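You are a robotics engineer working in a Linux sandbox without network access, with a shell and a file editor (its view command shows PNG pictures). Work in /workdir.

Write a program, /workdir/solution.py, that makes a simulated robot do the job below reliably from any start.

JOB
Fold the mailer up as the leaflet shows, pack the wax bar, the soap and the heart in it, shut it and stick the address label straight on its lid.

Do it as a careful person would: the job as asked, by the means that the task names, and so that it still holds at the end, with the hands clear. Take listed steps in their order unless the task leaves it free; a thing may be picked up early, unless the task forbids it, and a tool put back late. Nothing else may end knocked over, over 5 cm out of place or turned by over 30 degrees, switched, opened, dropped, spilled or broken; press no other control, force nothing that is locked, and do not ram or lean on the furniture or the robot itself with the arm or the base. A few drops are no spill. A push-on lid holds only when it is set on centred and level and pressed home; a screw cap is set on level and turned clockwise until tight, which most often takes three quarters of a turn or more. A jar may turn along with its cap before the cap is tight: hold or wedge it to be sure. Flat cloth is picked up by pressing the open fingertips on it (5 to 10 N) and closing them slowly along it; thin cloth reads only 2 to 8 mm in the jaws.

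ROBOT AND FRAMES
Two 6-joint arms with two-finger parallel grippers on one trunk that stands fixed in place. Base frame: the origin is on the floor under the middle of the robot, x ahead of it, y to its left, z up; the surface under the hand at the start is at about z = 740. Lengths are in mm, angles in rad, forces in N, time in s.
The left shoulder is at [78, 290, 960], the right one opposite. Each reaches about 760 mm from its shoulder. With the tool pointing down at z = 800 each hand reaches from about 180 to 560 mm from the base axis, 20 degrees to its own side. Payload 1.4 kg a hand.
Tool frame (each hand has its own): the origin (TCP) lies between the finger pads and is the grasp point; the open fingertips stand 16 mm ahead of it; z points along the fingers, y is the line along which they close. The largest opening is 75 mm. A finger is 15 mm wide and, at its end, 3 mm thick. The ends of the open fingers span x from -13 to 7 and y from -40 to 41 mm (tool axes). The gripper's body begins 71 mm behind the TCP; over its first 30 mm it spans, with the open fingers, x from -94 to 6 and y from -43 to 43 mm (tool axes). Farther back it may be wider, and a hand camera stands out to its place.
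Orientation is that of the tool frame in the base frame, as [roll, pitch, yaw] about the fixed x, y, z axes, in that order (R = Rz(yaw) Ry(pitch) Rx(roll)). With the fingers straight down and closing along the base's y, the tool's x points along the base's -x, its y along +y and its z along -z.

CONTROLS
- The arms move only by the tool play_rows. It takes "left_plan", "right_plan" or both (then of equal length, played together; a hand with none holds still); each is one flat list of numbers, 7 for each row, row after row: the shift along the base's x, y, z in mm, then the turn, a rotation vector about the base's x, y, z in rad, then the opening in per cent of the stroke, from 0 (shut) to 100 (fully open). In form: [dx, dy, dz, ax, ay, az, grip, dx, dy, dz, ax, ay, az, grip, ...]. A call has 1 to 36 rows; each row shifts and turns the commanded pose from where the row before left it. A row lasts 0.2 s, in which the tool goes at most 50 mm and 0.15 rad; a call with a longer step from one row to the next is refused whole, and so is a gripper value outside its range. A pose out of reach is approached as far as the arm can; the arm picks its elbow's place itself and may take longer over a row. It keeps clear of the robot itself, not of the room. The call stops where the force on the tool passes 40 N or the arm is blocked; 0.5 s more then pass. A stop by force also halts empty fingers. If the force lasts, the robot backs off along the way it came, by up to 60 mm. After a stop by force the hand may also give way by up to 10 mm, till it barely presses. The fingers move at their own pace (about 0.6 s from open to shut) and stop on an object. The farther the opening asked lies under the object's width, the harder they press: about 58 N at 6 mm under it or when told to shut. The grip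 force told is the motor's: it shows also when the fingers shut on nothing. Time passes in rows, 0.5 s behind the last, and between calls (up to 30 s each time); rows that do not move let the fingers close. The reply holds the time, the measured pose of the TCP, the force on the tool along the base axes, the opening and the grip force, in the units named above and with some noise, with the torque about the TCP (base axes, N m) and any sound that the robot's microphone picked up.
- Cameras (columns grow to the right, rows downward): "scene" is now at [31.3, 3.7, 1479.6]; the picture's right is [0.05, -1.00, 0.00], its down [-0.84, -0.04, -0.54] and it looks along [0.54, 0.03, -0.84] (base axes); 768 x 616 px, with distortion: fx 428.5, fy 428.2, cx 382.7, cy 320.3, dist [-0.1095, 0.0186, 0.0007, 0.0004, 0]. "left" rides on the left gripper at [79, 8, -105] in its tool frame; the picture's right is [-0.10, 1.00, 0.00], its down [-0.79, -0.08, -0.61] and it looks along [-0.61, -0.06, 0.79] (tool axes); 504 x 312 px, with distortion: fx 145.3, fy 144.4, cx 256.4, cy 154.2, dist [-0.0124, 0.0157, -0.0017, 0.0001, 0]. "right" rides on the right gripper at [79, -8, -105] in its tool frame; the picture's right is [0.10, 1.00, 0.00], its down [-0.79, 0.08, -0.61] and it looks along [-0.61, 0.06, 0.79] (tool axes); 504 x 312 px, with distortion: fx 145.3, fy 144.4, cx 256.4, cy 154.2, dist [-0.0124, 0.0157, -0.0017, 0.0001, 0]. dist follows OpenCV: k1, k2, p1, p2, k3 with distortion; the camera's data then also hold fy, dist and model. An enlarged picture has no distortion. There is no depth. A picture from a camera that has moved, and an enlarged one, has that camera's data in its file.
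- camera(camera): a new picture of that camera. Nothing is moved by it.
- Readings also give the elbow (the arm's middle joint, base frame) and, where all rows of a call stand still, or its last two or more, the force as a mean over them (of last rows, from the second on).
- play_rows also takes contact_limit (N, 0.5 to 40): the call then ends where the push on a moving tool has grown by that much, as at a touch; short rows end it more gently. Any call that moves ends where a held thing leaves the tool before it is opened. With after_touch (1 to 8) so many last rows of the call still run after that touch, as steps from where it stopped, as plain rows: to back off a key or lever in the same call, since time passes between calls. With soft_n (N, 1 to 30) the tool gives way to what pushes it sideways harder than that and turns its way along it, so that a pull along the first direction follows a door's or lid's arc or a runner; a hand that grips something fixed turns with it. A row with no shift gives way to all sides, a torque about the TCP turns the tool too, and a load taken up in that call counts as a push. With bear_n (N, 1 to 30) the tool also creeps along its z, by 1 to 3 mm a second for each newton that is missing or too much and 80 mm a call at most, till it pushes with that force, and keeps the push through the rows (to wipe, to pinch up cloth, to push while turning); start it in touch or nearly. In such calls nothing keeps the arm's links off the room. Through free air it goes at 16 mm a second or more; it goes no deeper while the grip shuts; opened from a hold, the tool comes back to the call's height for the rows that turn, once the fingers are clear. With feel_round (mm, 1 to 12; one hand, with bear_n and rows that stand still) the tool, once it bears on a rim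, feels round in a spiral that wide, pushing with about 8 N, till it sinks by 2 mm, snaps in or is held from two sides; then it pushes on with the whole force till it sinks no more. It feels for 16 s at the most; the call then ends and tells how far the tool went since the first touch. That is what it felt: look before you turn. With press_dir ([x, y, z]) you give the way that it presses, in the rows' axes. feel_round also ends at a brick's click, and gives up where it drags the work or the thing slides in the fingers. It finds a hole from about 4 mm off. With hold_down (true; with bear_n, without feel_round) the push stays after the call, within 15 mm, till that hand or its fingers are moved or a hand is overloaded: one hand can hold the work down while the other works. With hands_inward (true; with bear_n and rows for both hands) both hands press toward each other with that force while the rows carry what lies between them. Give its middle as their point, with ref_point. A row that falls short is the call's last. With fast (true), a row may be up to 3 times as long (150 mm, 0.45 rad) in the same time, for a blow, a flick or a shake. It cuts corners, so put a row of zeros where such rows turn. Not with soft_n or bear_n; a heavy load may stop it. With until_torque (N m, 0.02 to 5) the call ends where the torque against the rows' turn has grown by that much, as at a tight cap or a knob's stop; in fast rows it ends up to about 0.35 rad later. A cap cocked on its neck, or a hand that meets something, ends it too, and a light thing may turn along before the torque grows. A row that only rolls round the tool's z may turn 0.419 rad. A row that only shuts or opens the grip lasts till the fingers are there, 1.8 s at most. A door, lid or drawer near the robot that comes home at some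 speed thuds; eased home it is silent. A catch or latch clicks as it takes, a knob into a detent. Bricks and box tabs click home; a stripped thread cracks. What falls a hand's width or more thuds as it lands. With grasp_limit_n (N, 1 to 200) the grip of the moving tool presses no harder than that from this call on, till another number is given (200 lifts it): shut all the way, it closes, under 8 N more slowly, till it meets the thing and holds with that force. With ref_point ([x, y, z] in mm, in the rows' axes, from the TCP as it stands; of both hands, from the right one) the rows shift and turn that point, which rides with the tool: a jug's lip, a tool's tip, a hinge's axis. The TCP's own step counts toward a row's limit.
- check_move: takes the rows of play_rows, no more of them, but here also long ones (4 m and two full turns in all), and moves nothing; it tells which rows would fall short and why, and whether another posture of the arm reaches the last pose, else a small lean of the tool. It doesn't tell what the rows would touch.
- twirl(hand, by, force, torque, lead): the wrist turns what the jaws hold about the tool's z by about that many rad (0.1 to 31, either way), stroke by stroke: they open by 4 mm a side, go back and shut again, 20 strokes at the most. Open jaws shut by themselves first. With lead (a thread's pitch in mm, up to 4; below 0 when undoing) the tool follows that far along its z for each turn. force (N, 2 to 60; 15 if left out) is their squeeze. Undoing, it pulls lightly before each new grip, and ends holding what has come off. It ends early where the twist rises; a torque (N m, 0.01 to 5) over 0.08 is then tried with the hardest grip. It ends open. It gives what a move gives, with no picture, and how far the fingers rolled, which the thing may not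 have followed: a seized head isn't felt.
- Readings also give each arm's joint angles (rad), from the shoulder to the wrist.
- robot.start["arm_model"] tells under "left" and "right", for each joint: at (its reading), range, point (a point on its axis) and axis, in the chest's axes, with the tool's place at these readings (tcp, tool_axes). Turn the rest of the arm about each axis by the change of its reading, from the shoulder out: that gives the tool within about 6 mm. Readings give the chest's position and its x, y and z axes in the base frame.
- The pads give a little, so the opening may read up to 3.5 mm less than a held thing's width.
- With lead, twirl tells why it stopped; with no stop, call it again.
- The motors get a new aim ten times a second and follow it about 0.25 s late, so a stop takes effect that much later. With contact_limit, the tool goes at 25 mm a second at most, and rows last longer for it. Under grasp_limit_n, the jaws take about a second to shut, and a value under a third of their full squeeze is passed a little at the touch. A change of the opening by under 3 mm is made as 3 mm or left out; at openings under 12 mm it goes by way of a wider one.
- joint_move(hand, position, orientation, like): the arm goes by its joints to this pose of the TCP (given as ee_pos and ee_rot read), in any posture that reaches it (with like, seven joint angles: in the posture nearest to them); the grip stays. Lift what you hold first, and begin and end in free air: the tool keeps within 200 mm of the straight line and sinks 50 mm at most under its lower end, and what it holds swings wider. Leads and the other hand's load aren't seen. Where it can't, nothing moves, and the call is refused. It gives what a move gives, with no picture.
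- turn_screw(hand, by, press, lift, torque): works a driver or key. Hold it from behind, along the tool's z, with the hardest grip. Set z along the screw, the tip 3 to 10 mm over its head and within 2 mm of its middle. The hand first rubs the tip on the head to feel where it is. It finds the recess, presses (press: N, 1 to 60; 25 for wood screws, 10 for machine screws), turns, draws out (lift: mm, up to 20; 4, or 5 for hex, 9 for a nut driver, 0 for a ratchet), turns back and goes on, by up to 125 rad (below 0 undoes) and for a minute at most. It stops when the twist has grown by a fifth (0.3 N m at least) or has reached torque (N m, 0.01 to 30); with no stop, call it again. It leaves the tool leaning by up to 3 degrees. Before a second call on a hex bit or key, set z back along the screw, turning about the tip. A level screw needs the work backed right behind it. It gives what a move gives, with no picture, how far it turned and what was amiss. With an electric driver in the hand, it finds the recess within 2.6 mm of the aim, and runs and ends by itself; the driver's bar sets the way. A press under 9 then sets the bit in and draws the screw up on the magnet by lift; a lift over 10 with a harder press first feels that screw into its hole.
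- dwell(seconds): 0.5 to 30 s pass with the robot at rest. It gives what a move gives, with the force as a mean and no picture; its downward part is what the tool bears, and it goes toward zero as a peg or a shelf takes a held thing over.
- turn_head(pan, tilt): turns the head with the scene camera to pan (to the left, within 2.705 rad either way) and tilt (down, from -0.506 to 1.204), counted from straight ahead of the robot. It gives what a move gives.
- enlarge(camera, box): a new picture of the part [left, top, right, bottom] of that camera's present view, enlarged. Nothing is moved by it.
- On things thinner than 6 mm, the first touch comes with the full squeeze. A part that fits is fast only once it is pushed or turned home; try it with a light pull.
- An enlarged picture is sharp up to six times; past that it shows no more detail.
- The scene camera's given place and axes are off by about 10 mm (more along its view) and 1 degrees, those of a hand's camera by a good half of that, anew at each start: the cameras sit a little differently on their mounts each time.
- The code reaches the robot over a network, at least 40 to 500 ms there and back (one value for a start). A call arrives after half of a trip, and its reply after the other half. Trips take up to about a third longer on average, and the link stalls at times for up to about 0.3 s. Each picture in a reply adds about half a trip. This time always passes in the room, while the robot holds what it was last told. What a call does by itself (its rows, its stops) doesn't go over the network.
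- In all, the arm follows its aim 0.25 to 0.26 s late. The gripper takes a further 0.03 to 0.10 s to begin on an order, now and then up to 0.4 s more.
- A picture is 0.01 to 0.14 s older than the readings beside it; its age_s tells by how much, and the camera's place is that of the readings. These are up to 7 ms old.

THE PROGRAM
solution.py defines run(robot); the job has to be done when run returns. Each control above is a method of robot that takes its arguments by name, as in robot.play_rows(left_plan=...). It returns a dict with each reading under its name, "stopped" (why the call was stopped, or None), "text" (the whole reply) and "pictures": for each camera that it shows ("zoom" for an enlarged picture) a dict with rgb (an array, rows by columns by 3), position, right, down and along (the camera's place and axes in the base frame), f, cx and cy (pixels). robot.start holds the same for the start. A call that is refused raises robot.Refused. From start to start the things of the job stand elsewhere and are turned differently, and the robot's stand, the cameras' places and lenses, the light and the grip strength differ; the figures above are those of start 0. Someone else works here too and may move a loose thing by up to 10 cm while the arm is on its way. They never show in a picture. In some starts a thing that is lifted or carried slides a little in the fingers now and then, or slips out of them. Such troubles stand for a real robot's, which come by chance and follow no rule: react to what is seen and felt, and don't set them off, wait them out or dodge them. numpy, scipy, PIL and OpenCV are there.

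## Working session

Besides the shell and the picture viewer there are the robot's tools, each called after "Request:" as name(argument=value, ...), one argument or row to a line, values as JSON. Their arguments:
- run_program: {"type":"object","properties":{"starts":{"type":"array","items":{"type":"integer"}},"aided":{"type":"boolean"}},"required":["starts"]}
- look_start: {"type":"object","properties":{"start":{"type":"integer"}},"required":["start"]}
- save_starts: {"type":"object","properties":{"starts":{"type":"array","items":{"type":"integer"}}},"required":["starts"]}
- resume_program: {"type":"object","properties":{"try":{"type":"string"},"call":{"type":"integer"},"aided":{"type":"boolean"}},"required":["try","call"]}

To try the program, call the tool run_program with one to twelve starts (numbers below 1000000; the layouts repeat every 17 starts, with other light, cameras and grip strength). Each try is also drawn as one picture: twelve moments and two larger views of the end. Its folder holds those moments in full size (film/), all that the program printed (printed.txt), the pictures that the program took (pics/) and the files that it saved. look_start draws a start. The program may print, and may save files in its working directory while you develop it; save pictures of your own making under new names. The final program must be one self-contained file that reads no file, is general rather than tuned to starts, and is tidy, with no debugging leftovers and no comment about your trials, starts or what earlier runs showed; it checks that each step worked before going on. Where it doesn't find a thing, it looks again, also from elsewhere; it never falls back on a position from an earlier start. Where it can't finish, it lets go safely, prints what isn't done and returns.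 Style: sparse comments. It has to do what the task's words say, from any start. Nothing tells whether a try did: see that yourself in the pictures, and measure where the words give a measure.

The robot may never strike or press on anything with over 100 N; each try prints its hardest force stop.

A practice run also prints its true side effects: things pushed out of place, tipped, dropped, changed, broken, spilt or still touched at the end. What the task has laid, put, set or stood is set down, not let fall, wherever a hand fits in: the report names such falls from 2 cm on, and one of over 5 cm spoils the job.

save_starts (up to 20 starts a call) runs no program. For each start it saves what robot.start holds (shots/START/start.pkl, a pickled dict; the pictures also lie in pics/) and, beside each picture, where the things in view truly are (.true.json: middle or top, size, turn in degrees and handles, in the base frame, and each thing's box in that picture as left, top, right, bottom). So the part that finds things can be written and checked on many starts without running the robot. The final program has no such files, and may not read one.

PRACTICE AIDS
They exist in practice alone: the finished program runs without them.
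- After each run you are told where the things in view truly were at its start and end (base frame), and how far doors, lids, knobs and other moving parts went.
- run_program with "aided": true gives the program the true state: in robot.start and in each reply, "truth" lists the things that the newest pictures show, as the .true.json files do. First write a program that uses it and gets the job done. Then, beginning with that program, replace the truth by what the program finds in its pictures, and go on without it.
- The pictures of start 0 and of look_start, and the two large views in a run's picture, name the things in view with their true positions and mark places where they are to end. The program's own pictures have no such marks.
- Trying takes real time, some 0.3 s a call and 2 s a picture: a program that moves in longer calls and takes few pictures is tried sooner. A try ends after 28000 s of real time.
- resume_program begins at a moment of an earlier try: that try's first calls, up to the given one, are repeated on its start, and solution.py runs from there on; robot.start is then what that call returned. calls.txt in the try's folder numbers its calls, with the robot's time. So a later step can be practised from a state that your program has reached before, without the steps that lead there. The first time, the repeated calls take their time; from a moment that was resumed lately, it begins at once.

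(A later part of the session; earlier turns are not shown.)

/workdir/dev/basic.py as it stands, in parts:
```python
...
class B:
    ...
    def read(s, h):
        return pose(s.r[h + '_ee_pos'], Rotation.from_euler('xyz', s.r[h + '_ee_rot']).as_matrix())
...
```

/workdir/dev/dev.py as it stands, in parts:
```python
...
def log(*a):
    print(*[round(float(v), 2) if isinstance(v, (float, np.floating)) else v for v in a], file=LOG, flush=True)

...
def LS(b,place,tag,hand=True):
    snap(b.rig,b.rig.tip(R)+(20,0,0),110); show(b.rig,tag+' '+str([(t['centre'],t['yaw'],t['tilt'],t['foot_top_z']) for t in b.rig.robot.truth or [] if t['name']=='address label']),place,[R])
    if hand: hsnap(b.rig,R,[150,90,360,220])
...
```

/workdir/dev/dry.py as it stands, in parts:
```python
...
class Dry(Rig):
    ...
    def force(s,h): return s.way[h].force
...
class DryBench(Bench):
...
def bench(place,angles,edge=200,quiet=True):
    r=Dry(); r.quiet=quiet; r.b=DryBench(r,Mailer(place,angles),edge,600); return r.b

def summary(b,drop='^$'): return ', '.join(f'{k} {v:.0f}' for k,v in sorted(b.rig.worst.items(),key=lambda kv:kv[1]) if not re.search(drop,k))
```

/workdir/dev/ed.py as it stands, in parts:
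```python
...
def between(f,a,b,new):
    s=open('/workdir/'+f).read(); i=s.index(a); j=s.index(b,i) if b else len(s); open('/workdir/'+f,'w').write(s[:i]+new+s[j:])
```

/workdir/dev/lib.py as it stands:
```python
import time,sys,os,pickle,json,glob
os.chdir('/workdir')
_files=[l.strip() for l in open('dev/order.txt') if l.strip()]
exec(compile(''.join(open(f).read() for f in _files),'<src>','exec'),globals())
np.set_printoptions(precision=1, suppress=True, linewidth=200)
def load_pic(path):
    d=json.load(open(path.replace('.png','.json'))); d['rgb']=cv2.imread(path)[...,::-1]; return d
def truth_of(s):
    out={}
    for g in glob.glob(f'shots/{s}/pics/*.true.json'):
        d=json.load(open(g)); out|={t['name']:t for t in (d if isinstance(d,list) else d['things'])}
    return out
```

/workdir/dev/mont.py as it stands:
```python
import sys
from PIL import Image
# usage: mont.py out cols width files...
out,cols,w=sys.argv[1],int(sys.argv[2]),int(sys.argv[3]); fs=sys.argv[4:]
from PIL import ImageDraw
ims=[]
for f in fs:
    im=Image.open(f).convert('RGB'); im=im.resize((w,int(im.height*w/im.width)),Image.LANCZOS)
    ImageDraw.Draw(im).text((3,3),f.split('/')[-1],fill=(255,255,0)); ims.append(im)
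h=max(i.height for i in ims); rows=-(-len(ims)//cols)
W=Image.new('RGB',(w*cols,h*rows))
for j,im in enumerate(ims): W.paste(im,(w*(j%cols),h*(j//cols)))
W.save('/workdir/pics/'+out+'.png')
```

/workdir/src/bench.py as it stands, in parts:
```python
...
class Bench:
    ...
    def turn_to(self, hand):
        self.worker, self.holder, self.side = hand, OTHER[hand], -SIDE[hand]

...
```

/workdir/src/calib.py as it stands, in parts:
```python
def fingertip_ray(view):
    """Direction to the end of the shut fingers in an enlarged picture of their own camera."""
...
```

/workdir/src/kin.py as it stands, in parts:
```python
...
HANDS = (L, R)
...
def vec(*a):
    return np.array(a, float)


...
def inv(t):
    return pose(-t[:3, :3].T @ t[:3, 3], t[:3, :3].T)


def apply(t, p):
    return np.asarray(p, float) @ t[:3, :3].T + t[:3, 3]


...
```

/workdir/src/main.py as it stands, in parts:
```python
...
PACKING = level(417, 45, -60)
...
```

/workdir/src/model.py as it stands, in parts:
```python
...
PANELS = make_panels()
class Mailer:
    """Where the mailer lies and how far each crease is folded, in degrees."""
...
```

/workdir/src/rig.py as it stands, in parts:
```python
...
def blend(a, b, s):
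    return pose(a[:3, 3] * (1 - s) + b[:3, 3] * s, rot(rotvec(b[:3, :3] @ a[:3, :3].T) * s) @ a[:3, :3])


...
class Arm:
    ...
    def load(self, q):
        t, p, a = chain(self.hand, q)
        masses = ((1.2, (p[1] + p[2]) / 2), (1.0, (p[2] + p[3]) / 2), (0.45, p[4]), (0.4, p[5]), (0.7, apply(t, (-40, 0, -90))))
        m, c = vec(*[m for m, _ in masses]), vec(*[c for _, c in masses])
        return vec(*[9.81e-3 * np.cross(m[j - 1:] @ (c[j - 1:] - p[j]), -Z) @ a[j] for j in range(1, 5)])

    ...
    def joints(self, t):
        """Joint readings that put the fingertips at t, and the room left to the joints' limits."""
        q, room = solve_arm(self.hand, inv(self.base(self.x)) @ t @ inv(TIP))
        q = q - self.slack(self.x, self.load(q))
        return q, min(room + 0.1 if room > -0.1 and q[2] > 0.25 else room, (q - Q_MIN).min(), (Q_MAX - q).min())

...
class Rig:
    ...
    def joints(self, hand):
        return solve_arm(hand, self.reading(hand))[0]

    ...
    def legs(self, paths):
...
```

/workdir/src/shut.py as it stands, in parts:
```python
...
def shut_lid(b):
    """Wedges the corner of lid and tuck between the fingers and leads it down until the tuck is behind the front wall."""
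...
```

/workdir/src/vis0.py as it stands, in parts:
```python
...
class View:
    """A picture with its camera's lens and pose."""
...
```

```bash
cd /workdir && for d in runs/084_* runs/083_start57 runs/082_start57; do echo "## $d"; grep -E 'calibrated|survey' $d/log.txt | grep -v CHECK| cut -c1-150; done; python3 - <<'E'
exec(open('dev/lib.py').read())
import pickle,glob
np.set_printoptions(precision=1,suppress=True,linewidth=200)
for d in sorted(glob.glob('runs/084_*'))+['runs/083_start57','runs/082_start57']:
    n,st=pickle.load(open(d+'/cp_survey.pkl','rb'))
    arm=st[0][2]['rig'][2]['arm']['left'][2]
    print(d[5:],arm['x'], np.round(arm['tip_ray'],3) *100 if arm['tip_ray'] is not None else None, len(arm['shots']))
E
```

```text
## runs/084_start56
calibrated left [2.3 1.1 1.5 0.6 1.1 1.4 2.4 0.5] True
calibrated right [1.5 0.7 0.7 1.  0.9 1.  0.9 1.  1.1] True
survey 225.4 524 [-30.2 -34.5  -0. ] [504.0 -136.0 -132.0] 
## runs/084_start57
calibrated left [3.1 1.3 1.2 1.7 1.3 1.2 0.8 0.8] True
calibrated right [0.5 0.8 0.6 0.9 0.7 1.2 1.4 0.7 1. ] True
survey 228.4 600 [-26.   20.9  -0. ] [532.0 -180.0 -27.0] 
## runs/084_start61
calibrated left [2.1 0.9 0.9 0.5 0.9 0.8 0.9 0.9] True
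calibrated right [0.7 0.6 0.6 0.5 0.7 1.1 0.9 0.5 1.3] True
survey 245.8 600 [  1.6 -10.3  -0. ] [456.0 -156.0 39.0] 
## runs/084_start63
calibrated left [1.  1.2 1.5 1.2 1.  1.6 1.9 1.4] True
calibrated right [1.9 1.  0.8 1.  1.2 1.2 1.2 1.4] True
survey 282.4 600 [  1.7 -19.8  -0. ] [420.0 80.0 -117.0] 
## runs/084_start64
calibrated left [2.6 1.2 1.4 0.4 0.6 1.4 1.1 1.2] True
calibrated right [1.1 0.7 1.2 0.7 0.7 0.7 1.  0.6 1. ] True
survey 234.4 528 [ -6.2 -13.6  -0. ] [376.0 -84.0 -72.0] 
## runs/084_start65
calibrated left [1.4 1.1 1.  0.9 0.5 1.3] True
calibrated right [1.6 0.6 0.9 0.9 0.8 0.9 0.6 0.8 1.7] True
survey 282.4 588 [23.8 -1.7 -0. ] [488.0 -164.0 27.0] 
## runs/084_start66
calibrated left [1.7 0.8 2.4 1.1 4.  1.2 3.8] True
calibrated right [1.1 1.7 0.9 0.7 1.4 1.7 0.8 0.6 1.2] True
survey 282.4 576 [  9. -14.  -0.] [468.0 -80.0 -36.0] 
## runs/084_start67
calibrated left [1.9 0.9 1.1 0.6 1.4 0.7 0.6 1.1] True
calibrated right [0.4 0.8 0.9 1.1 0.8 1.4 1.4 0.7 0.8] True
survey 180.4 550 [-6.2 17.8 -0. ] [440.0 -244.0 33.0] 
## runs/084_start68
calibrated left [1.9 1.1 0.7 0.9 1.8 1.7 0.8 1.3] True
calibrated right [0.8 0.6 0.7 0.5 1.3 0.8 0.5 0.8] True
survey 233.8 600 [15.5 -6.9 -0. ] [456.0 -124.0 -12.0] 
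## runs/084_start69
calibrated left [1.1 1.1 1.1 1.2 1.8 0.9 1.  1.3] True
calibrated right [0.9 1.1 1.  1.7 1.3 1.4 1.2 0.5 1. ] True
survey 277.0 600 [-10.3  -7.7  -0. ] [448.0 -28.0 147.0] 
## runs/084_start70
calibrated left [1.3 1.1 1.  0.9 0.7 0.9 0.5 1.3] True
calibrated right [1.8 0.8 1.1 0.9 1.5 1.5 0.8 0.8 0.8] True
survey 199.0 528 [ 7.9  6.7 -0. ] [340.0 -160.0 -111.0] 
## runs/084_start71
calibrated left [1.8 1.6 1.3 0.9 1.5 1.2 0.5 1.7] True
calibrated right [1.8 0.9 1.  0.8 0.8 1.1 1.  0.4 0.9] True
survey 190.0 578 [ -6.8 -11.1  -0. ] [436.0 -76.0 -135.0] 
## runs/083_start57
calibrated left [2.6 1.2 1.3 1.2 1.5 1.  0.6 1. ] True
calibrated right [0.7 0.8 1.2 1.2 1.2 1.2 1.4 0.8 0.5] True
survey 228.4 600 [-26.   21.4  -0. ] [532.0 -180.0 -27.0] 
## runs/082_start57
calibrated left [3.  1.1 1.4 1.8 1.5 1.2 1.2 1.1] True
calibrated right [0.8 1.1 1.  0.8 0.8 1.3 1.4 0.5 0.9] True
survey 228.4 600 [-26.1  20.8  -0. ] [532.0 -180.0 -27.0] 
084_start56 [ 0.5  0.6  1.1  2.8  0.5  3.9  8.8  2.1 -1.1 -0.4 -1.3 -0.5 -1.7 -1.3  8.3  0.3  0.3 -0.5  0.  -0.1  0.5  0.8] [ 1.2 -9.7] 8
084_start57 [-0.6  1.9  0.6  3.7 -1.6  4.6  8.6  0.3  2.  -0.2 -1.9  0.6 18.3 -4.9 -2.4 -0.3 -3.5  4.8  0.  -0.   0.5  1.5] [-8.2  0.4] 8
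084_start61 [ 1.  -0.4  1.2 -4.6 -2.2  1.1  5.2  0.1  0.8  0.4 -1.2 -1.   5.7 -1.5 -1.1 -0.4  0.3  0.2  0.1 -0.2  0.5  0.9] [-4.4 -9.7] 8
084_start63 [ 0.4 -1.   0.3 -2.1 -2.6  0.9 -7.4  2.1 -3.6 -0.  -0.4 -0.4 -3.2  4.3  1.   0.4  0.3 -1.1  0.1 -0.1  0.4  1. ] [  0.9 -13.2] 8
084_start64 [ 0.5 -0.7  2.1 -1.   0.8 -0.9  4.3 -1.4 -5.5  0.  -1.8 -0.5 -3.  -5.  -2.3 -0.   0.3  0.1  0.1 -0.2  0.5  0.9] [ 0.7 -6.8] 8
084_start65 [ -0.6  -0.2   0.6  -1.4  -1.2   0.3 -11.2  -0.3  -3.4   0.6  -1.5   0.6  -3.6   4.7   9.1   0.4   0.6  -0.4   0.1  -0.1   0.6   0.5] [  1.9 -14.1] 6
084_start66 [  0.2   0.3   0.5  -4.8  -2.1  -2.1 -16.2   1.3  -0.6   0.8  -0.8  -0.2  -2.3  -0.5   6.3  -0.1   0.5  -0.1  -0.1  -0.    0.2   0.9] [  0.8 -10.5] 7
084_start67 [-0.4  0.2  0.5  4.   2.4 -3.4 -1.4 -3.2 -5.7 -0.  -1.4  0.4  3.4 -0.5 -9.1 -0.4  0.5  0.2  0.  -0.   0.3  1.1] [-3.3 -9.7] 8
084_start68 [ 0.8  0.5  0.7  1.9  0.1  0.8 13.3 -1.4 -2.1 -0.1 -1.5 -0.8 -1.9 -0.2  0.1 -0.4 -0.2 -0.9  0.1 -0.1  0.3  0.9] [  1.1 -11.9] 8
084_start69 [ -0.4  -0.8   1.    1.2  -2.4  -1.    3.1   2.4  -5.3  -0.1  -1.4   0.4   3.6   1.3 -10.7   0.1  -0.3  -0.3   0.1   0.    0.5   1. ] [ -1.5 -10.9] 8
084_start70 [-0.  -0.6  0.8 -1.6 -0.7  1.2  3.4  0.3 -0.3  0.1 -1.   0.  -3.6 -3.5 -2.5 -0.4  0.2 -0.7  0.1 -0.   0.6  0.9] [ 2.4 -9.5] 8
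084_start71 [ 0.   0.2  0.4  0.4 -1.3 -4.4  2.6 -1.3 -4.1 -0.  -1.4 -0.   2.1  1.6  4.8  0.2  0.6 -0.5  0.1 -0.1  0.6  0.8] [ -3.4 -12.4] 8
083_start57 [-0.7  1.5  0.5  3.9 -1.7  4.4  9.1  0.3  0.4 -0.1 -1.9  0.7 17.9 -4.7 -2.8 -0.3 -3.3  4.7  0.  -0.   0.5  1.3] [-8.2  0.3] 8
082_start57 [-0.6  1.8  0.5  3.8 -1.5  4.7  8.2  0.2  2.2 -0.2 -1.8  0.6 18.6 -4.6 -2.2 -0.2 -3.6  5.   0.  -0.   0.4  1.4] [-8.2  0.3] 8
```

```bash
cd /workdir && ls runs/084_start57/pics | grep png | head -14; ls runs/084_start61/pics | grep png | head -14; python3 - <<'E'
exec(open('dev/lib.py').read())
import pickle,glob
np.set_printoptions(precision=1,suppress=True,linewidth=200)
for d in sorted(glob.glob('runs/08[2]_*'))+sorted(glob.glob('runs/078_*'))+sorted(glob.glob('runs/084_*')):
  try: n,st=pickle.load(open(d+'/cp_survey.pkl','rb'))
  except Exception as e: continue
  s=d[5:]
  for h in ('left','right'):
    arm=st[0][2]['rig'][2]['arm'][h][2]
    s+=f" | {arm['x'][12:18]} {np.round(arm['tip_ray'],3) *100 if arm['tip_ray'] is not None else None}"
  print(s)
E
```

```text
000_left.png
000_right.png
000_scene.png
003_scene.png
004_scene.png
005_zoom.png
008_left.png
009_zoom.png
011_left.png
014_left.png
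016_left.png
019_left.png
021_left.png
024_left.png
000_left.png
000_right.png
000_scene.png
003_scene.png
004_scene.png
005_zoom.png
007_left.png
008_zoom.png
011_left.png
014_left.png
016_left.png
019_left.png
021_left.png
024_left.png
082_start51 | [ 0.7 -2.3 11.5 -0.1 -0.3  0.3] [-0.1  6.3] | [-0.9  2.5 -2.1 -0.5 -0.4  0.1] [  1.2 -13.7]
082_start52 | [-8.2 -1.4 -0.5  0.3 -0.1 -0.1] [ 6.3 -8.9] | [-1.5 -1.9  4.2 -0.4  0.3 -0. ] [  0.8 -10.6]
082_start53 | [-6.5 -8.4  7.7 -0.2  0.6 -0.6] [ 2.8 -5.8] | [  2.2   0.2 -12.9  -0.1   1.   -0.5] [-2.1 -9.9]
082_start54 | [-5.4 -2.7 -7.4 -0.4  0.6 -0.6] [ 1.8 -8.9] | [ 2.2 -3.  -4.9  0.  -0.  -0.2] [-0.6 -8.3]
082_start55 | [ 3.7 -0.7 10.9 -0.3  0.2 -0.2] [ -3.9 -11.8] | [-1.5 -5.4 -7.7 -0.3 -0.2 -0.3] [ 2.  -7.9]
082_start56 | [-1.6 -1.2  8.   0.3  0.3 -0.5] [  1.2 -10. ] | [ 41.4   7.5  10.    0.3 -12.2  15.7] [-13.2   9.2]
082_start57 | [18.6 -4.6 -2.2 -0.2 -3.6  5. ] [-8.2  0.3] | [ 2.3 -1.7 -4.4  0.1  0.1 -0.7] [-0.7 -9.8]
082_start58 | [ 5.6  3.5 -3.   0.1 -0.  -0.3] [ -3.8 -12.1] | [ 2.7  2.1  9.2  0.3 -0.  -0. ] [ -1.5 -13.4]
082_start59 | [-3.7  1.2 -6.1 -0.3  0.8 -0.3] [  0.3 -11.5] | [ 1.3 -2.6 -0.9 -0.   0.8 -0.4] [-1.2 -9.4]
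082_start60 | [ 1.7 -2.6 -0.2 -0.4  0.7 -0.5] [-2.1 -9. ] | [-2.5 -1.2 -0.7 -0.3  0.8  0.8] [  0.1 -11.2]
082_start61 | [ 5.7 -1.6 -1.6 -0.4  0.3  0.3] [-4.4 -9.7] | [-0.2 -0.2  1.5 -0.1  0.2  0. ] [ -0.3 -11.4]
082_start62 | [ 5.2  1.6  4.5 -0.5  0.4 -0.7] [ -4.4 -13.4] | [-3.1 -2.9 11.8 -0.5 -0.4  0.2] [  2.7 -11. ]
078_start17 | [-6.2 -0.5 -9.  -0.1  0.8 -1.1] [2.3 4.5] | [-2.5 -4.5 -5.  -0.5  0.1  0.3] [ 2.2 -8.1]
078_start20 | [-3.9  0.  -2.3 -1.2 -0.3 -0.3] [  3.4 -12.5] | [-5.2  1.4 11.7  0.2  0.2 -0.2] [  4.  -13.2]
078_start22 | [-4.2 -1.7  2.3 -0.2  1.2 -0.4] [  0.9 -10.9] | [ 7.2 -1.1 -5.3 -0.1  0.5  0.4] [-5.4 -9.2]
078_start23 | [ 4.6 -3.4  2.4 -0.4 -1.5  3.2] [-2.4 -3.6] | [-3.2 -1.7  3.8  0.3 -0.2 -0.1] [ 3.5 -8.9]
078_start26 | [ 3.1  1.2  1.6  0.5  0.3 -0.4] [ -2.9 -10.4] | [ 9.7  0.1  7.9 -0.2  0.2  0.4] [ -6.8 -12.4]
078_start27 | [  2.4  -1.8 -17.1  -0.5  -0.1  -0.5] [-1.4 -9.4] | [ 2.4 -1.1 -3.7 -0.   0.  -0.6] [ -1.6 -10.2]
078_start30 | [-0.1 -5.6  1.8  0.4  1.  -0.3] [-2.5 -5.8] | [-1.4 -1.   3.6 -0.6 -0.   0.2] [  2.1 -11.8]
078_start36 | [-6.2  5.8 -9.3  0.1  1.  -0.5] [  1.9 -13.4] | [-5.  -1.6  3.  -0.1  0.5 -0.6] [  3.5 -10. ]
078_start38 | [-1.6 -0.3  0.   0.   0.3  0.4] [ -0.4 -10.6] | [ 1.2 -2.9 -4.   0.   0.6 -0. ] [-1.  -8.4]
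078_start45 | [-5.2 -1.9 -4.1 -0.5  0.9  0.4] [  2.4 -10.3] | [ 2.2  1.5 -7.3  0.8  0.7  0.3] [ -2.9 -10.4]
078_start49 | [ 0.2 -2.8 -5.7 -0.  -0.2 -0.5] [-0.  -9.7] | [ 3.3 -1.2  5.4  0.1  0.3 -0.4] [ -2.4 -10.3]
078_start50 | [-3.7  4.8  5.2 -0.5  0.1 -0.6] [  2.6 -15.9] | [-0.4 -4.3 11.3  0.1 -0.2 -0. ] [ 0.9 -8.2]
084_start56 | [-1.7 -1.3  8.3  0.3  0.3 -0.5] [ 1.2 -9.7] | [-0.4  2.1  2.4  0.3  0.1 -0.3] [  0.1 -11.9]
084_start57 | [18.3 -4.9 -2.4 -0.3 -3.5  4.8] [-8.2  0.4] | [ 2.7 -1.6 -3.9  0.1 -0.1 -0.5] [-0.7 -9.9]
084_start61 | [ 5.7 -1.5 -1.1 -0.4  0.3  0.2] [-4.4 -9.7] | [-0.1 -0.1  1.8 -0.1  0.1  0.1] [ -0.3 -11.4]
084_start63 | [-3.2  4.3  1.   0.4  0.3 -1.1] [  0.9 -13.2] | [ 0.7 -1.7  4.7 -0.9 -0.3  0.7] [  0.4 -11.5]
084_start64 | [-3.  -5.  -2.3 -0.   0.3  0.1] [ 0.7 -6.8] | [-0.5 -2.7  5.5 -0.2  0.1 -0.1] [ 0.8 -9.2]
084_start65 | [-3.6  4.7  9.1  0.4  0.6 -0.4] [  1.9 -14.1] | [-5.6  3.8  2.7 -0.2  0.5  0.3] [  2.7 -14.7]
084_start66 | [-2.3 -0.5  6.3 -0.1  0.5 -0.1] [  0.8 -10.5] | [ 5.2 -0.7 -2.6 -0.1  0.4  0.1] [ -3.9 -11.9]
084_start67 | [ 3.4 -0.5 -9.1 -0.4  0.5  0.2] [-3.3 -9.7] | [ 0.5  1.2  1.6 -0.6  0.1  0.3] [ -0.4 -13.2]
084_start68 | [-1.9 -0.2  0.1 -0.4 -0.2 -0.9] [  1.1 -11.9] | [ -4.3   8.1 -11.3  -0.4  -0.5  -0.2] [  4.2 -14.9]
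084_start69 | [  3.6   1.3 -10.7   0.1  -0.3  -0.3] [ -1.5 -10.9] | [-3.  -4.8 -1.9  0.1 -0.2 -0.5] [ 2.3 -7.4]
084_start70 | [-3.6 -3.5 -2.5 -0.4  0.2 -0.7] [ 2.4 -9.5] | [ 1.2  0.7  1.3 -0.2  0.7 -0.7] [ -2.1 -11.7]
084_start71 | [ 2.1  1.6  4.8  0.2  0.6 -0.5] [ -3.4 -12.4] | [-1.   0.2 -4.5 -0.4  0.2 -0.4] [  1.1 -11.3]
```

```bash
cd /workdir && cat > dev/v40.py <<'E'
exec(open('dev/lib.py').read())
import glob,json,os
from PIL import Image
def tips(d):
    fs=sorted(glob.glob(d+'/pics/0[0-9][0-9]_*.png')); out={}
    for a,b in zip(fs,fs[1:]):
        for h in HANDS:
            if a.endswith(h+'.png') and b.endswith('zoom.png') and h not in out and not a.split('/')[-1].startswith('000'): out[h]=b
    return out
if __name__=='__main__' and len(sys.argv)>1:
    fs=[tips('runs/'+d)[h] for d,h in (('084_start57',L),('082_start56',R),('084_start56',R),('078_start23',L),('082_start51',L),('078_start17',L),('084_start61',L),('078_start50',L),('078_start27',L))]
    print(fs); os.system('python3 dev/mont.py a 3 420 '+' '.join(fs))
E
python3 dev/v40.py x; cat dev/lib.py; sed -n 1,70p src/vis0.py
```

```text
['runs/084_start57/pics/009_zoom.png', 'runs/082_start56/pics/031_zoom.png', 'runs/084_start56/pics/031_zoom.png', 'runs/078_start23/pics/009_zoom.png', 'runs/082_start51/pics/010_zoom.png', 'runs/078_start17/pics/008_zoom.png', 'runs/084_start61/pics/008_zoom.png', 'runs/078_start50/pics/008_zoom.png', 'runs/078_start27/pics/008_zoom.png']
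import time,sys,os,pickle,json,glob
os.chdir('/workdir')
_files=[l.strip() for l in open('dev/order.txt') if l.strip()]
exec(compile(''.join(open(f).read() for f in _files),'<src>','exec'),globals())
np.set_printoptions(precision=1, suppress=True, linewidth=200)
def load_pic(path):
    d=json.load(open(path.replace('.png','.json'))); d['rgb']=cv2.imread(path)[...,::-1]; return d
def truth_of(s):
    out={}
    for g in glob.glob(f'shots/{s}/pics/*.true.json'):
        d=json.load(open(g)); out|={t['name']:t for t in (d if isinstance(d,list) else d['things'])}
    return out


TABLE = 740.0
CARD = 2.7


class View:
    """A picture with its camera's lens and pose."""

    def __init__(self, pic):
        self.rgb = np.ascontiguousarray(pic["rgb"])
        self.h, self.w = self.rgb.shape[:2]
        self.f = vec(pic["f"], pic.get("fy", pic["f"]))
        self.c = vec(pic["cx"], pic["cy"])
        self.dist = np.asarray(pic.get("dist", np.zeros(5)), float)
        axes = np.array([pic["right"], pic["down"], pic["along"]], float).T
        self.given = pose(pic["position"], Rotation.from_matrix(axes).as_matrix())
        self.pose = self.given
        r, g, b = np.moveaxis(self.rgb.astype(np.float32), -1, 0)
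        self.tint = (g + b) / 2 - r
        self.hue = self.tint / (r + g + b + 30)
        self.teal = (self.tint > 0.17 * (g + r) + 4) & (g > 0.8 * b)
        self.wood = (r - b > 0.17 * (r + b) + 6) & (g > 0.6 * r) & (r > 45)

    def project(self, points, at=None):
        v = apply(inv(self.pose if at is None else at), points)
        n = v[..., :2] / np.maximum(v[..., 2:], 1.0)
        x, y = n[..., 0], n[..., 1]
        k1, k2, p1, p2, _ = self.dist
        r2 = np.minimum(x * x + y * y, 6.0)
        k = 1 + k1 * r2 + k2 * r2 * r2
        bent = np.stack([x * k + 2 * p1 * x * y + p2 * (r2 + 2 * x * x), y * k + p1 * (r2 + 2 * y * y) + 2 * p2 * x * y], -1)
        return np.where(v[..., 2:] > 5, bent * self.f + self.c, -1e4)

    def rays(self, uv):
        k = vec((self.f[0], 0, self.c[0]), (0, self.f[1], self.c[1]), (0, 0, 1))
        n = cv2.undistortPoints(np.asarray(uv, float).reshape(-1, 1, 2), k, self.dist)[:, 0]
        return np.column_stack([n, np.ones(len(n))]) @ self.pose[:3, :3].T

    def on_level(self, uv, z):
        d = self.rays(uv)
        return self.pose[:3, 3] + d * ((z - self.pose[2, 3]) / d[:, 2:])

    def sample(self, image, uv, outside=0.0):
        uv = np.asarray(uv, np.float32)
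        flat = uv.reshape(-1, 2)
        n = len(flat)
        flat = np.concatenate([flat, np.zeros((-n % 512, 2), np.float32)]).reshape(-1, 512, 2)
        out = cv2.remap(np.asarray(image, np.float32), flat, None, cv2.INTER_LINEAR, borderValue=(outside,) * 4)
        return out.reshape(-1, *image.shape[2:])[:n].reshape(*uv.shape[:-1], *image.shape[2:])

    def inside(self, uv, margin=2):
        return ((uv >= margin) & (uv <= vec(self.w, self.h) - 1 - margin)).all(-1)


def level(x, y, yaw, z=TABLE):
    return pose((x, y, z), turn(Z, yaw))


def yaw_of(t):
    return math.degrees(math.atan2(t[1, 0], t[0, 0]))


def along_polygon(poly, spacing, margin=2.0, closed=True):
    """Points along a polygon's sides with each side's direction."""
    points, tangents = [], []
    for a, b in zip(poly, np.roll(poly, -1, 0) if closed else poly[1:]):
        length = np.linalg.norm(b - a)
        if length > 2 * margin + 1:
            n = max(1, int((length - 2 * margin) / spacing))
```

View /workdir/pics/a.png

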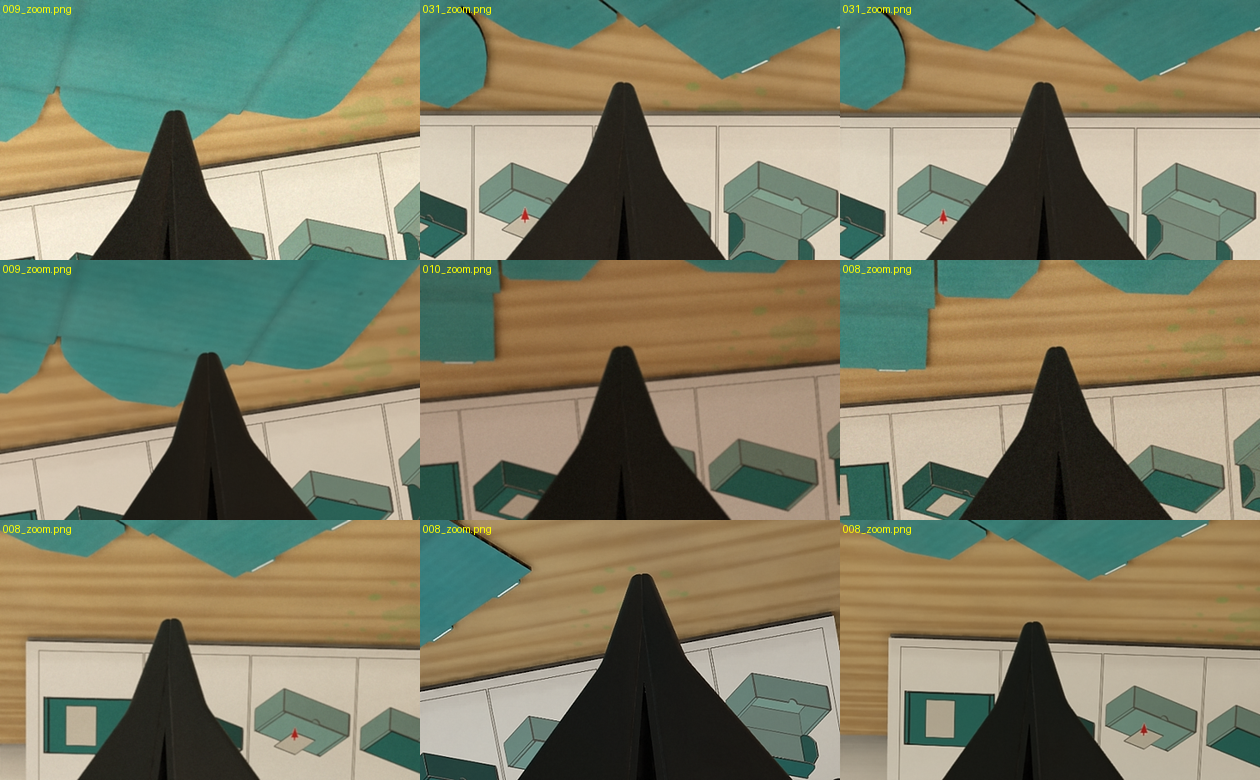

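```bash
cd /workdir && cat > dev/v41.py <<'E'
exec(open('dev/v40.py').read().split("if __name__")[0])
old=fingertip_ray
def new(view):
    s=view.f[0]/870
    y,x=np.mgrid[-70:71,-50:51]/s
    depth=np.minimum(y,(9.5+0.39*y-np.abs(x))/1.07)
    edge=-depth*np.exp(-depth**2/18)*(y<60)
    edge-=np.abs(edge)*edge.sum()/np.abs(edge).sum()
    score=cv2.filter2D(np.log(view.rgb.max(2)+10.0),-1,edge/np.abs(edge).sum()*2)
    v,u=np.unravel_index(score.argmax(),score.shape)
    return (vec(u,v)-view.c)/view.f,score.max()
seen=set();D=[]
for d in sorted(glob.glob('runs/07[6-9]_*')+glob.glob('runs/08*')):
    for h,f in tips(d).items():
        key=(d.split('start')[1],h)
        if key in seen: continue
        seen.add(key); v=View(load_pic(f))
        if not 700<v.f[0]<1000: continue
        o=old(v); n,sc=new(v)
        dd=(n-o)*100 if o is not None else None
        if dd is None or np.abs(dd).max()>0.5 or sc<0.6: print(key,v.w,v.f,None if o is None else o*100,n*100,round(sc,2))
        else: D.append([*dd,*(n*100),sc])
D=np.array(D); np.set_printoptions(precision=2); print(len(D),D.mean(0),D.std(0),D.min(0),D.max(0))
E
python3 dev/v41.py
```

```text
('17', 'left') 504 [867. 867.] [2.3 4.5] [  2.1 -11.4] 1.3
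('23', 'left') 504 [867. 867.] [-2.4 -3.6] [  1.  -10.7] 1.13
('51', 'left') 504 [867. 867.] [-0.1  6.3] [  0.1 -11.7] 1.31
('56', 'right') 504 [867. 867.] [-13.2   9.2] [  0.1 -12.1] 1.24
('57', 'left') 504 [867. 867.] [-8.2  0.3] [-3.9 -8.1] 1.08
77 [  0.03  -0.01  -0.05 -10.87   1.29] [0.1  0.16 2.64 2.24 0.11] [ -0.17  -0.35  -6.94 -16.27   1.03] [ 0.4   0.46  6.44 -5.55  1.59]
```

```bash
cd /workdir && python3 - <<'E'
exec(open('dev/ed.py').read())
between('src/calib.py','def fingertip_ray(view):','def survey_poses','''def fingertip_ray(view):
    """Direction to the end of the shut fingers, a dark blunt cone in an enlarged picture of their own camera."""
    y, x = np.mgrid[-70:71, -50:51] * 870 / view.f[0]
    depth = np.minimum(y, (9.5 + 0.39 * y - np.abs(x)) / 1.07)
    edge = -depth * np.exp(-depth ** 2 / 18) * (y < 60)
    edge = (edge - np.abs(edge) * edge.sum() / np.abs(edge).sum()) * 2 / np.abs(edge).sum()
    contrast = cv2.filter2D(np.log(view.rgb.max(2) + 10.0), -1, edge)
    v, u = np.unravel_index(contrast.argmax(), contrast.shape)
    return (vec(u, v) - view.c) / view.f if contrast.max() > 0.7 else None


''')
E
cat dev/ed.py; sed -n 1,20p src/calib.py
cat > dev/d20.py <<'E'
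exec(open('/workdir/dev/dry.py').read())
def S(*a,**k): pass
Q=LS=keep=V=S
Dry.catch_up=lambda s,h: None; Dry.reply={"stopped":None}
DryBench.look=lambda s,*a,**k: s.mailer.angle
A={n:90 for n in PANELS if n!='floor' and n!='base'}|{'lid':float(sys.argv[1]),'tuck':48}
b=bench(PACKING,{k:v for k,v in A.items() if k in Mailer(PACKING).angle},edge=240,quiet=2); b.turn_to(L)
mv=b.rig.move
def move(paths,*a,**k):
    if not k.get('joint'):
      for here,there in b.rig.legs(paths):
        for u in (.5,1):
            t=inv(PACKING)@blend(here[L].t,there[L].t,u); g=here[L].gap*(1-u)+there[L].gap*u
            print(u,*[apply(t,(0,j*g/2,0)) for j in (1,-1)],round(g),t[:3,2]*10,there[L].force@PACKING[:3,:3],np.degrees(b.rig.arm[L].joints(there[L].t)[0]).round())
    r=mv(paths,*a,**k); print('  ',summary(b)); b.rig.worst={}; return r
b.rig.move=move
shut_lid(b)
E
python3 dev/d20.py 0 | tail -42
```

```text
def sub(f,a,b):
    s=open('/workdir/'+f).read(); assert s.count(a)==1,(f,a,s.count(a)); open('/workdir/'+f,'w').write(s.replace(a,b))
def between(f,a,b,new):
    s=open('/workdir/'+f).read(); i=s.index(a); j=s.index(b,i) if b else len(s); open('/workdir/'+f,'w').write(s[:i]+new+s[j:])


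def fingertip_ray(view):
    """Direction to the end of the shut fingers, a dark blunt cone in an enlarged picture of their own camera."""
    y, x = np.mgrid[-70:71, -50:51] * 870 / view.f[0]
    depth = np.minimum(y, (9.5 + 0.39 * y - np.abs(x)) / 1.07)
    edge = -depth * np.exp(-depth ** 2 / 18) * (y < 60)
    edge = (edge - np.abs(edge) * edge.sum() / np.abs(edge).sum()) * 2 / np.abs(edge).sum()
    contrast = cv2.filter2D(np.log(view.rgb.max(2) + 10.0), -1, edge)
    v, u = np.unravel_index(contrast.argmax(), contrast.shape)
    return (vec(u, v) - view.c) / view.f if contrast.max() > 0.7 else None


def survey_poses(hand, middle):
    s, out = SIDE[hand], []
    for dx, dy, z, lean_x, lean_y, spin in ((-20, 40, 190, 0, 25, 0), (-90, 110, 130, 40, 0, 30), (-110, 40, 120, 10, 10, -70),
                                            (40, 110, 120, 30, 15, -110), (90, 0, 120, -20, 35, -40), (-20, -90, 120, 15, 20, 10),
                                            (-100, -30, 110, 0, 0, 50), (0, 90, 110, 25, 30, 60), (10, 20, 100, 0, 25, -10)):
        r = turn(X, -lean_x * s) @ turn(Y, -lean_y) @ turn(Z, spin * s) @ DOWN
        out.append(pose(middle + vec(dx, dy * s, z), r))
0.5 [-10.   54.1 153.1] [-10.   15.8 156. ] 38 [ 5.4 -0.6 -8.4] [-0.   0.2 -3. ] [ 25.  23.  96.  35.  68. -29.]
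1 [-10.   54.1 153.1] [-10.   15.8 156. ] 38 [ 5.4 -0.6 -8.4] [-0.   0.2 -3. ] [ 25.  23.  96.  35.  68. -29.]
   L:tuck -13, L:lid -6
0.5 [-10.   46.1 151.9] [-10.    7.6 151.2] 38 [ 5.4  0.2 -8.4] [-0.  -1.4 -3.5] [ 31.  17. 107.  24.  79. -28.]
1 [-10.   37.8 150.7] [-10.   -0.4 146.4] 38 [ 5.4  0.9 -8.3] [-0.  -1.4 -3.5] [ 31.  17. 107.  24.  79. -28.]
0.5 [-10.   30.1 148. ] [-10.   -7.6 140.2] 38 [ 5.4  1.7 -8.2] [ 0.  -0.8 -3.5] [ 38.  13. 116.  13.  91. -28.]
1 [-10.   22.2 145.3] [-10.  -14.6 134. ] 38 [ 5.4  2.5 -8. ] [ 0.  -0.8 -3.5] [ 38.  13. 116.  13.  91. -28.]
0.5 [-10.   15.1 141.2] [-10.  -20.5 126.6] 38 [ 5.4  3.2 -7.8] [-0.  -0.4 -3.2] [ 45.  13. 124.   3. 104. -29.]
1 [-10.    7.8 137.1] [-10.  -26.2 119.2] 38 [ 5.4  3.9 -7.4] [-0.  -0.4 -3.2] [ 45.  13. 124.   3. 104. -29.]
0.5 [-10.    1.6 131.7] [-10.  -30.6 110.8] 38 [ 5.4  4.6 -7. ] [-0.  -0.1 -3. ] [ 51.  16. 130.  -9. 116. -31.]
1 [-10.   -4.7 126.3] [-10.  -34.9 102.5] 38 [ 5.4  5.2 -6.6] [-0.  -0.1 -3. ] [ 51.  16. 130.  -9. 116. -31.]
0.5 [-10.   -9.9 120. ] [-10.  -37.6  93.4] 38 [ 5.4  5.8 -6.1] [ 0.   0.2 -2.7] [ 56.  22. 134. -23. 127. -35.]
1 [-10.  -15.1 113.5] [-10.  -40.3  84.4] 38 [ 5.4  6.3 -5.5] [ 0.   0.2 -2.7] [ 56.  22. 134. -23. 127. -35.]
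0.5 [-10.  -19.  106.3] [-10.  -41.3  75. ] 38 [ 5.4  6.8 -4.9] [ 0.   0.6 -2.6] [ 61.  32. 136. -40. 137. -42.]
1 [-10.  -22.9  98.9] [-10.  -42.3  65.7] 38 [ 5.4  7.2 -4.2] [ 0.   0.6 -2.6] [ 61.  32. 136. -40. 137. -42.]
   L:tuck -18, L:lid -1
0.5 [ -9.4 -21.5  97.2] [ -8.1 -58.8  63.6] 50 [ 4.5  6.1 -6.6] [ 0.  -0.8 -2.4] [ 51.  25. 114.  14. 111. -14.]
1 [-10.  -19.5  91.3] [ -5.  -75.8  65.7] 62 [ 3.6  4.1 -8.4] [ 0.  -0.8 -2.4] [ 51.  25. 114.  14. 111. -14.]
0.5 [-10.  -19.5  91.3] [ -5.  -75.8  65.7] 62 [ 3.6  4.1 -8.4] [ 0.  -0.8 -2.4] [ 51.  25. 114.  14. 111. -14.]
1 [-10.  -19.5  91.3] [ -5.  -75.8  65.7] 62 [ 3.6  4.1 -8.4] [ 0.  -0.8 -2.4] [ 51.  25. 114.  14. 111. -14.]
0.5 [-10.  -21.   85.7] [ -5.  -77.3  60.1] 62 [ 3.6  4.1 -8.4] [ 0.  -0.6 -3.4] [ 52.  26. 115.  12. 111. -13.]
1 [-10.  -22.5  80.1] [ -5.  -78.8  54.5] 62 [ 3.6  4.1 -8.4] [ 0.  -0.6 -3.4] [ 52.  26. 115.  12. 111. -13.]
0.5 [-10.  -23.3  72.9] [ -5.  -79.5  47.3] 62 [ 3.6  4.1 -8.4] [ 0. -0. -4.] [ 52.  28. 116.   9. 111. -13.]
1 [-10.  -24.   65.7] [ -5.  -80.3  40.1] 62 [ 3.6  4.1 -8.4] [ 0. -0. -4.] [ 52.  28. 116.   9. 111. -13.]
   L:tuck -10
0.5 [-10.  -24.   65.7] [ -5.  -80.3  40.1] 62 [ 3.6  4.1 -8.4] [ 0.  0. -8.] [ 52.  28. 116.   9. 111. -13.]
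1 [-10.  -24.   65.7] [ -5.  -80.3  40.1] 62 [ 3.6  4.1 -8.4] [ 0.  0. -8.] [ 52.  28. 116.   9. 111. -13.]
   
0.5 [-10.  -24.   65.7] [ -5.  -80.3  40.1] 62 [ 3.6  4.1 -8.4] [  0.   0. -14.] [ 52.  28. 116.   9. 111. -13.]
1 [-10.  -24.   65.7] [ -5.  -80.3  40.1] 62 [ 3.6  4.1 -8.4] [  0.   0. -14.] [ 52.  28. 116.   9. 111. -13.]
   
0.5 [-10.  -24.   65.7] [ -5.  -80.3  40.1] 62 [ 3.6  4.1 -8.4] [0. 0. 0.] [ 52.  28. 116.   9. 111. -13.]
1 [-10.  -24.   65.7] [ -5.  -80.3  40.1] 62 [ 3.6  4.1 -8.4] [0. 0. 0.] [ 52.  28. 116.   9. 111. -13.]
0.5 [-10.  -24.   65.7] [ -5.  -80.3  40.1] 62 [ 3.6  4.1 -8.4] [0. 0. 0.] [ 52.  28. 116.   9. 111. -13.]
1 [-10.  -24.   65.7] [ -5.  -80.3  40.1] 62 [ 3.6  4.1 -8.4] [0. 0. 0.] [ 52.  28. 116.   9. 111. -13.]
0.5 [-12.2 -26.5  70.7] [ -7.1 -82.7  45.2] 62 [ 3.6  4.1 -8.4] [0. 0. 0.] [ 53.  26. 117.  11. 112. -12.]
1 [-14.4 -28.9  75.7] [ -9.3 -85.2  50.2] 62 [ 3.6  4.1 -8.4] [0. 0. 0.] [ 53.  26. 117.  11. 112. -12.]
0.5 [-15.8 -30.6  79.1] [-10.8 -86.9  53.5] 62 [ 3.6  4.1 -8.4] [0. 0. 0.] [ 53.  25. 117.  12. 112. -12.]
1 [-17.3 -32.2  82.4] [-12.2 -88.5  56.9] 62 [ 3.6  4.1 -8.4] [0. 0. 0.] [ 53.  25. 117.  12. 112. -12.]
0.5 [-17.3 -32.2 112.4] [-12.2 -88.5  86.9] 62 [ 3.6  4.1 -8.4] [0. 0. 0.] [ 53.  18. 111.  25. 112. -12.]
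1 [-17.3 -32.2 142.4] [-12.2 -88.5 116.9] 62 [ 3.6  4.1 -8.4] [0. 0. 0.] [ 53.  18. 111.  25. 112. -12.]
   
```

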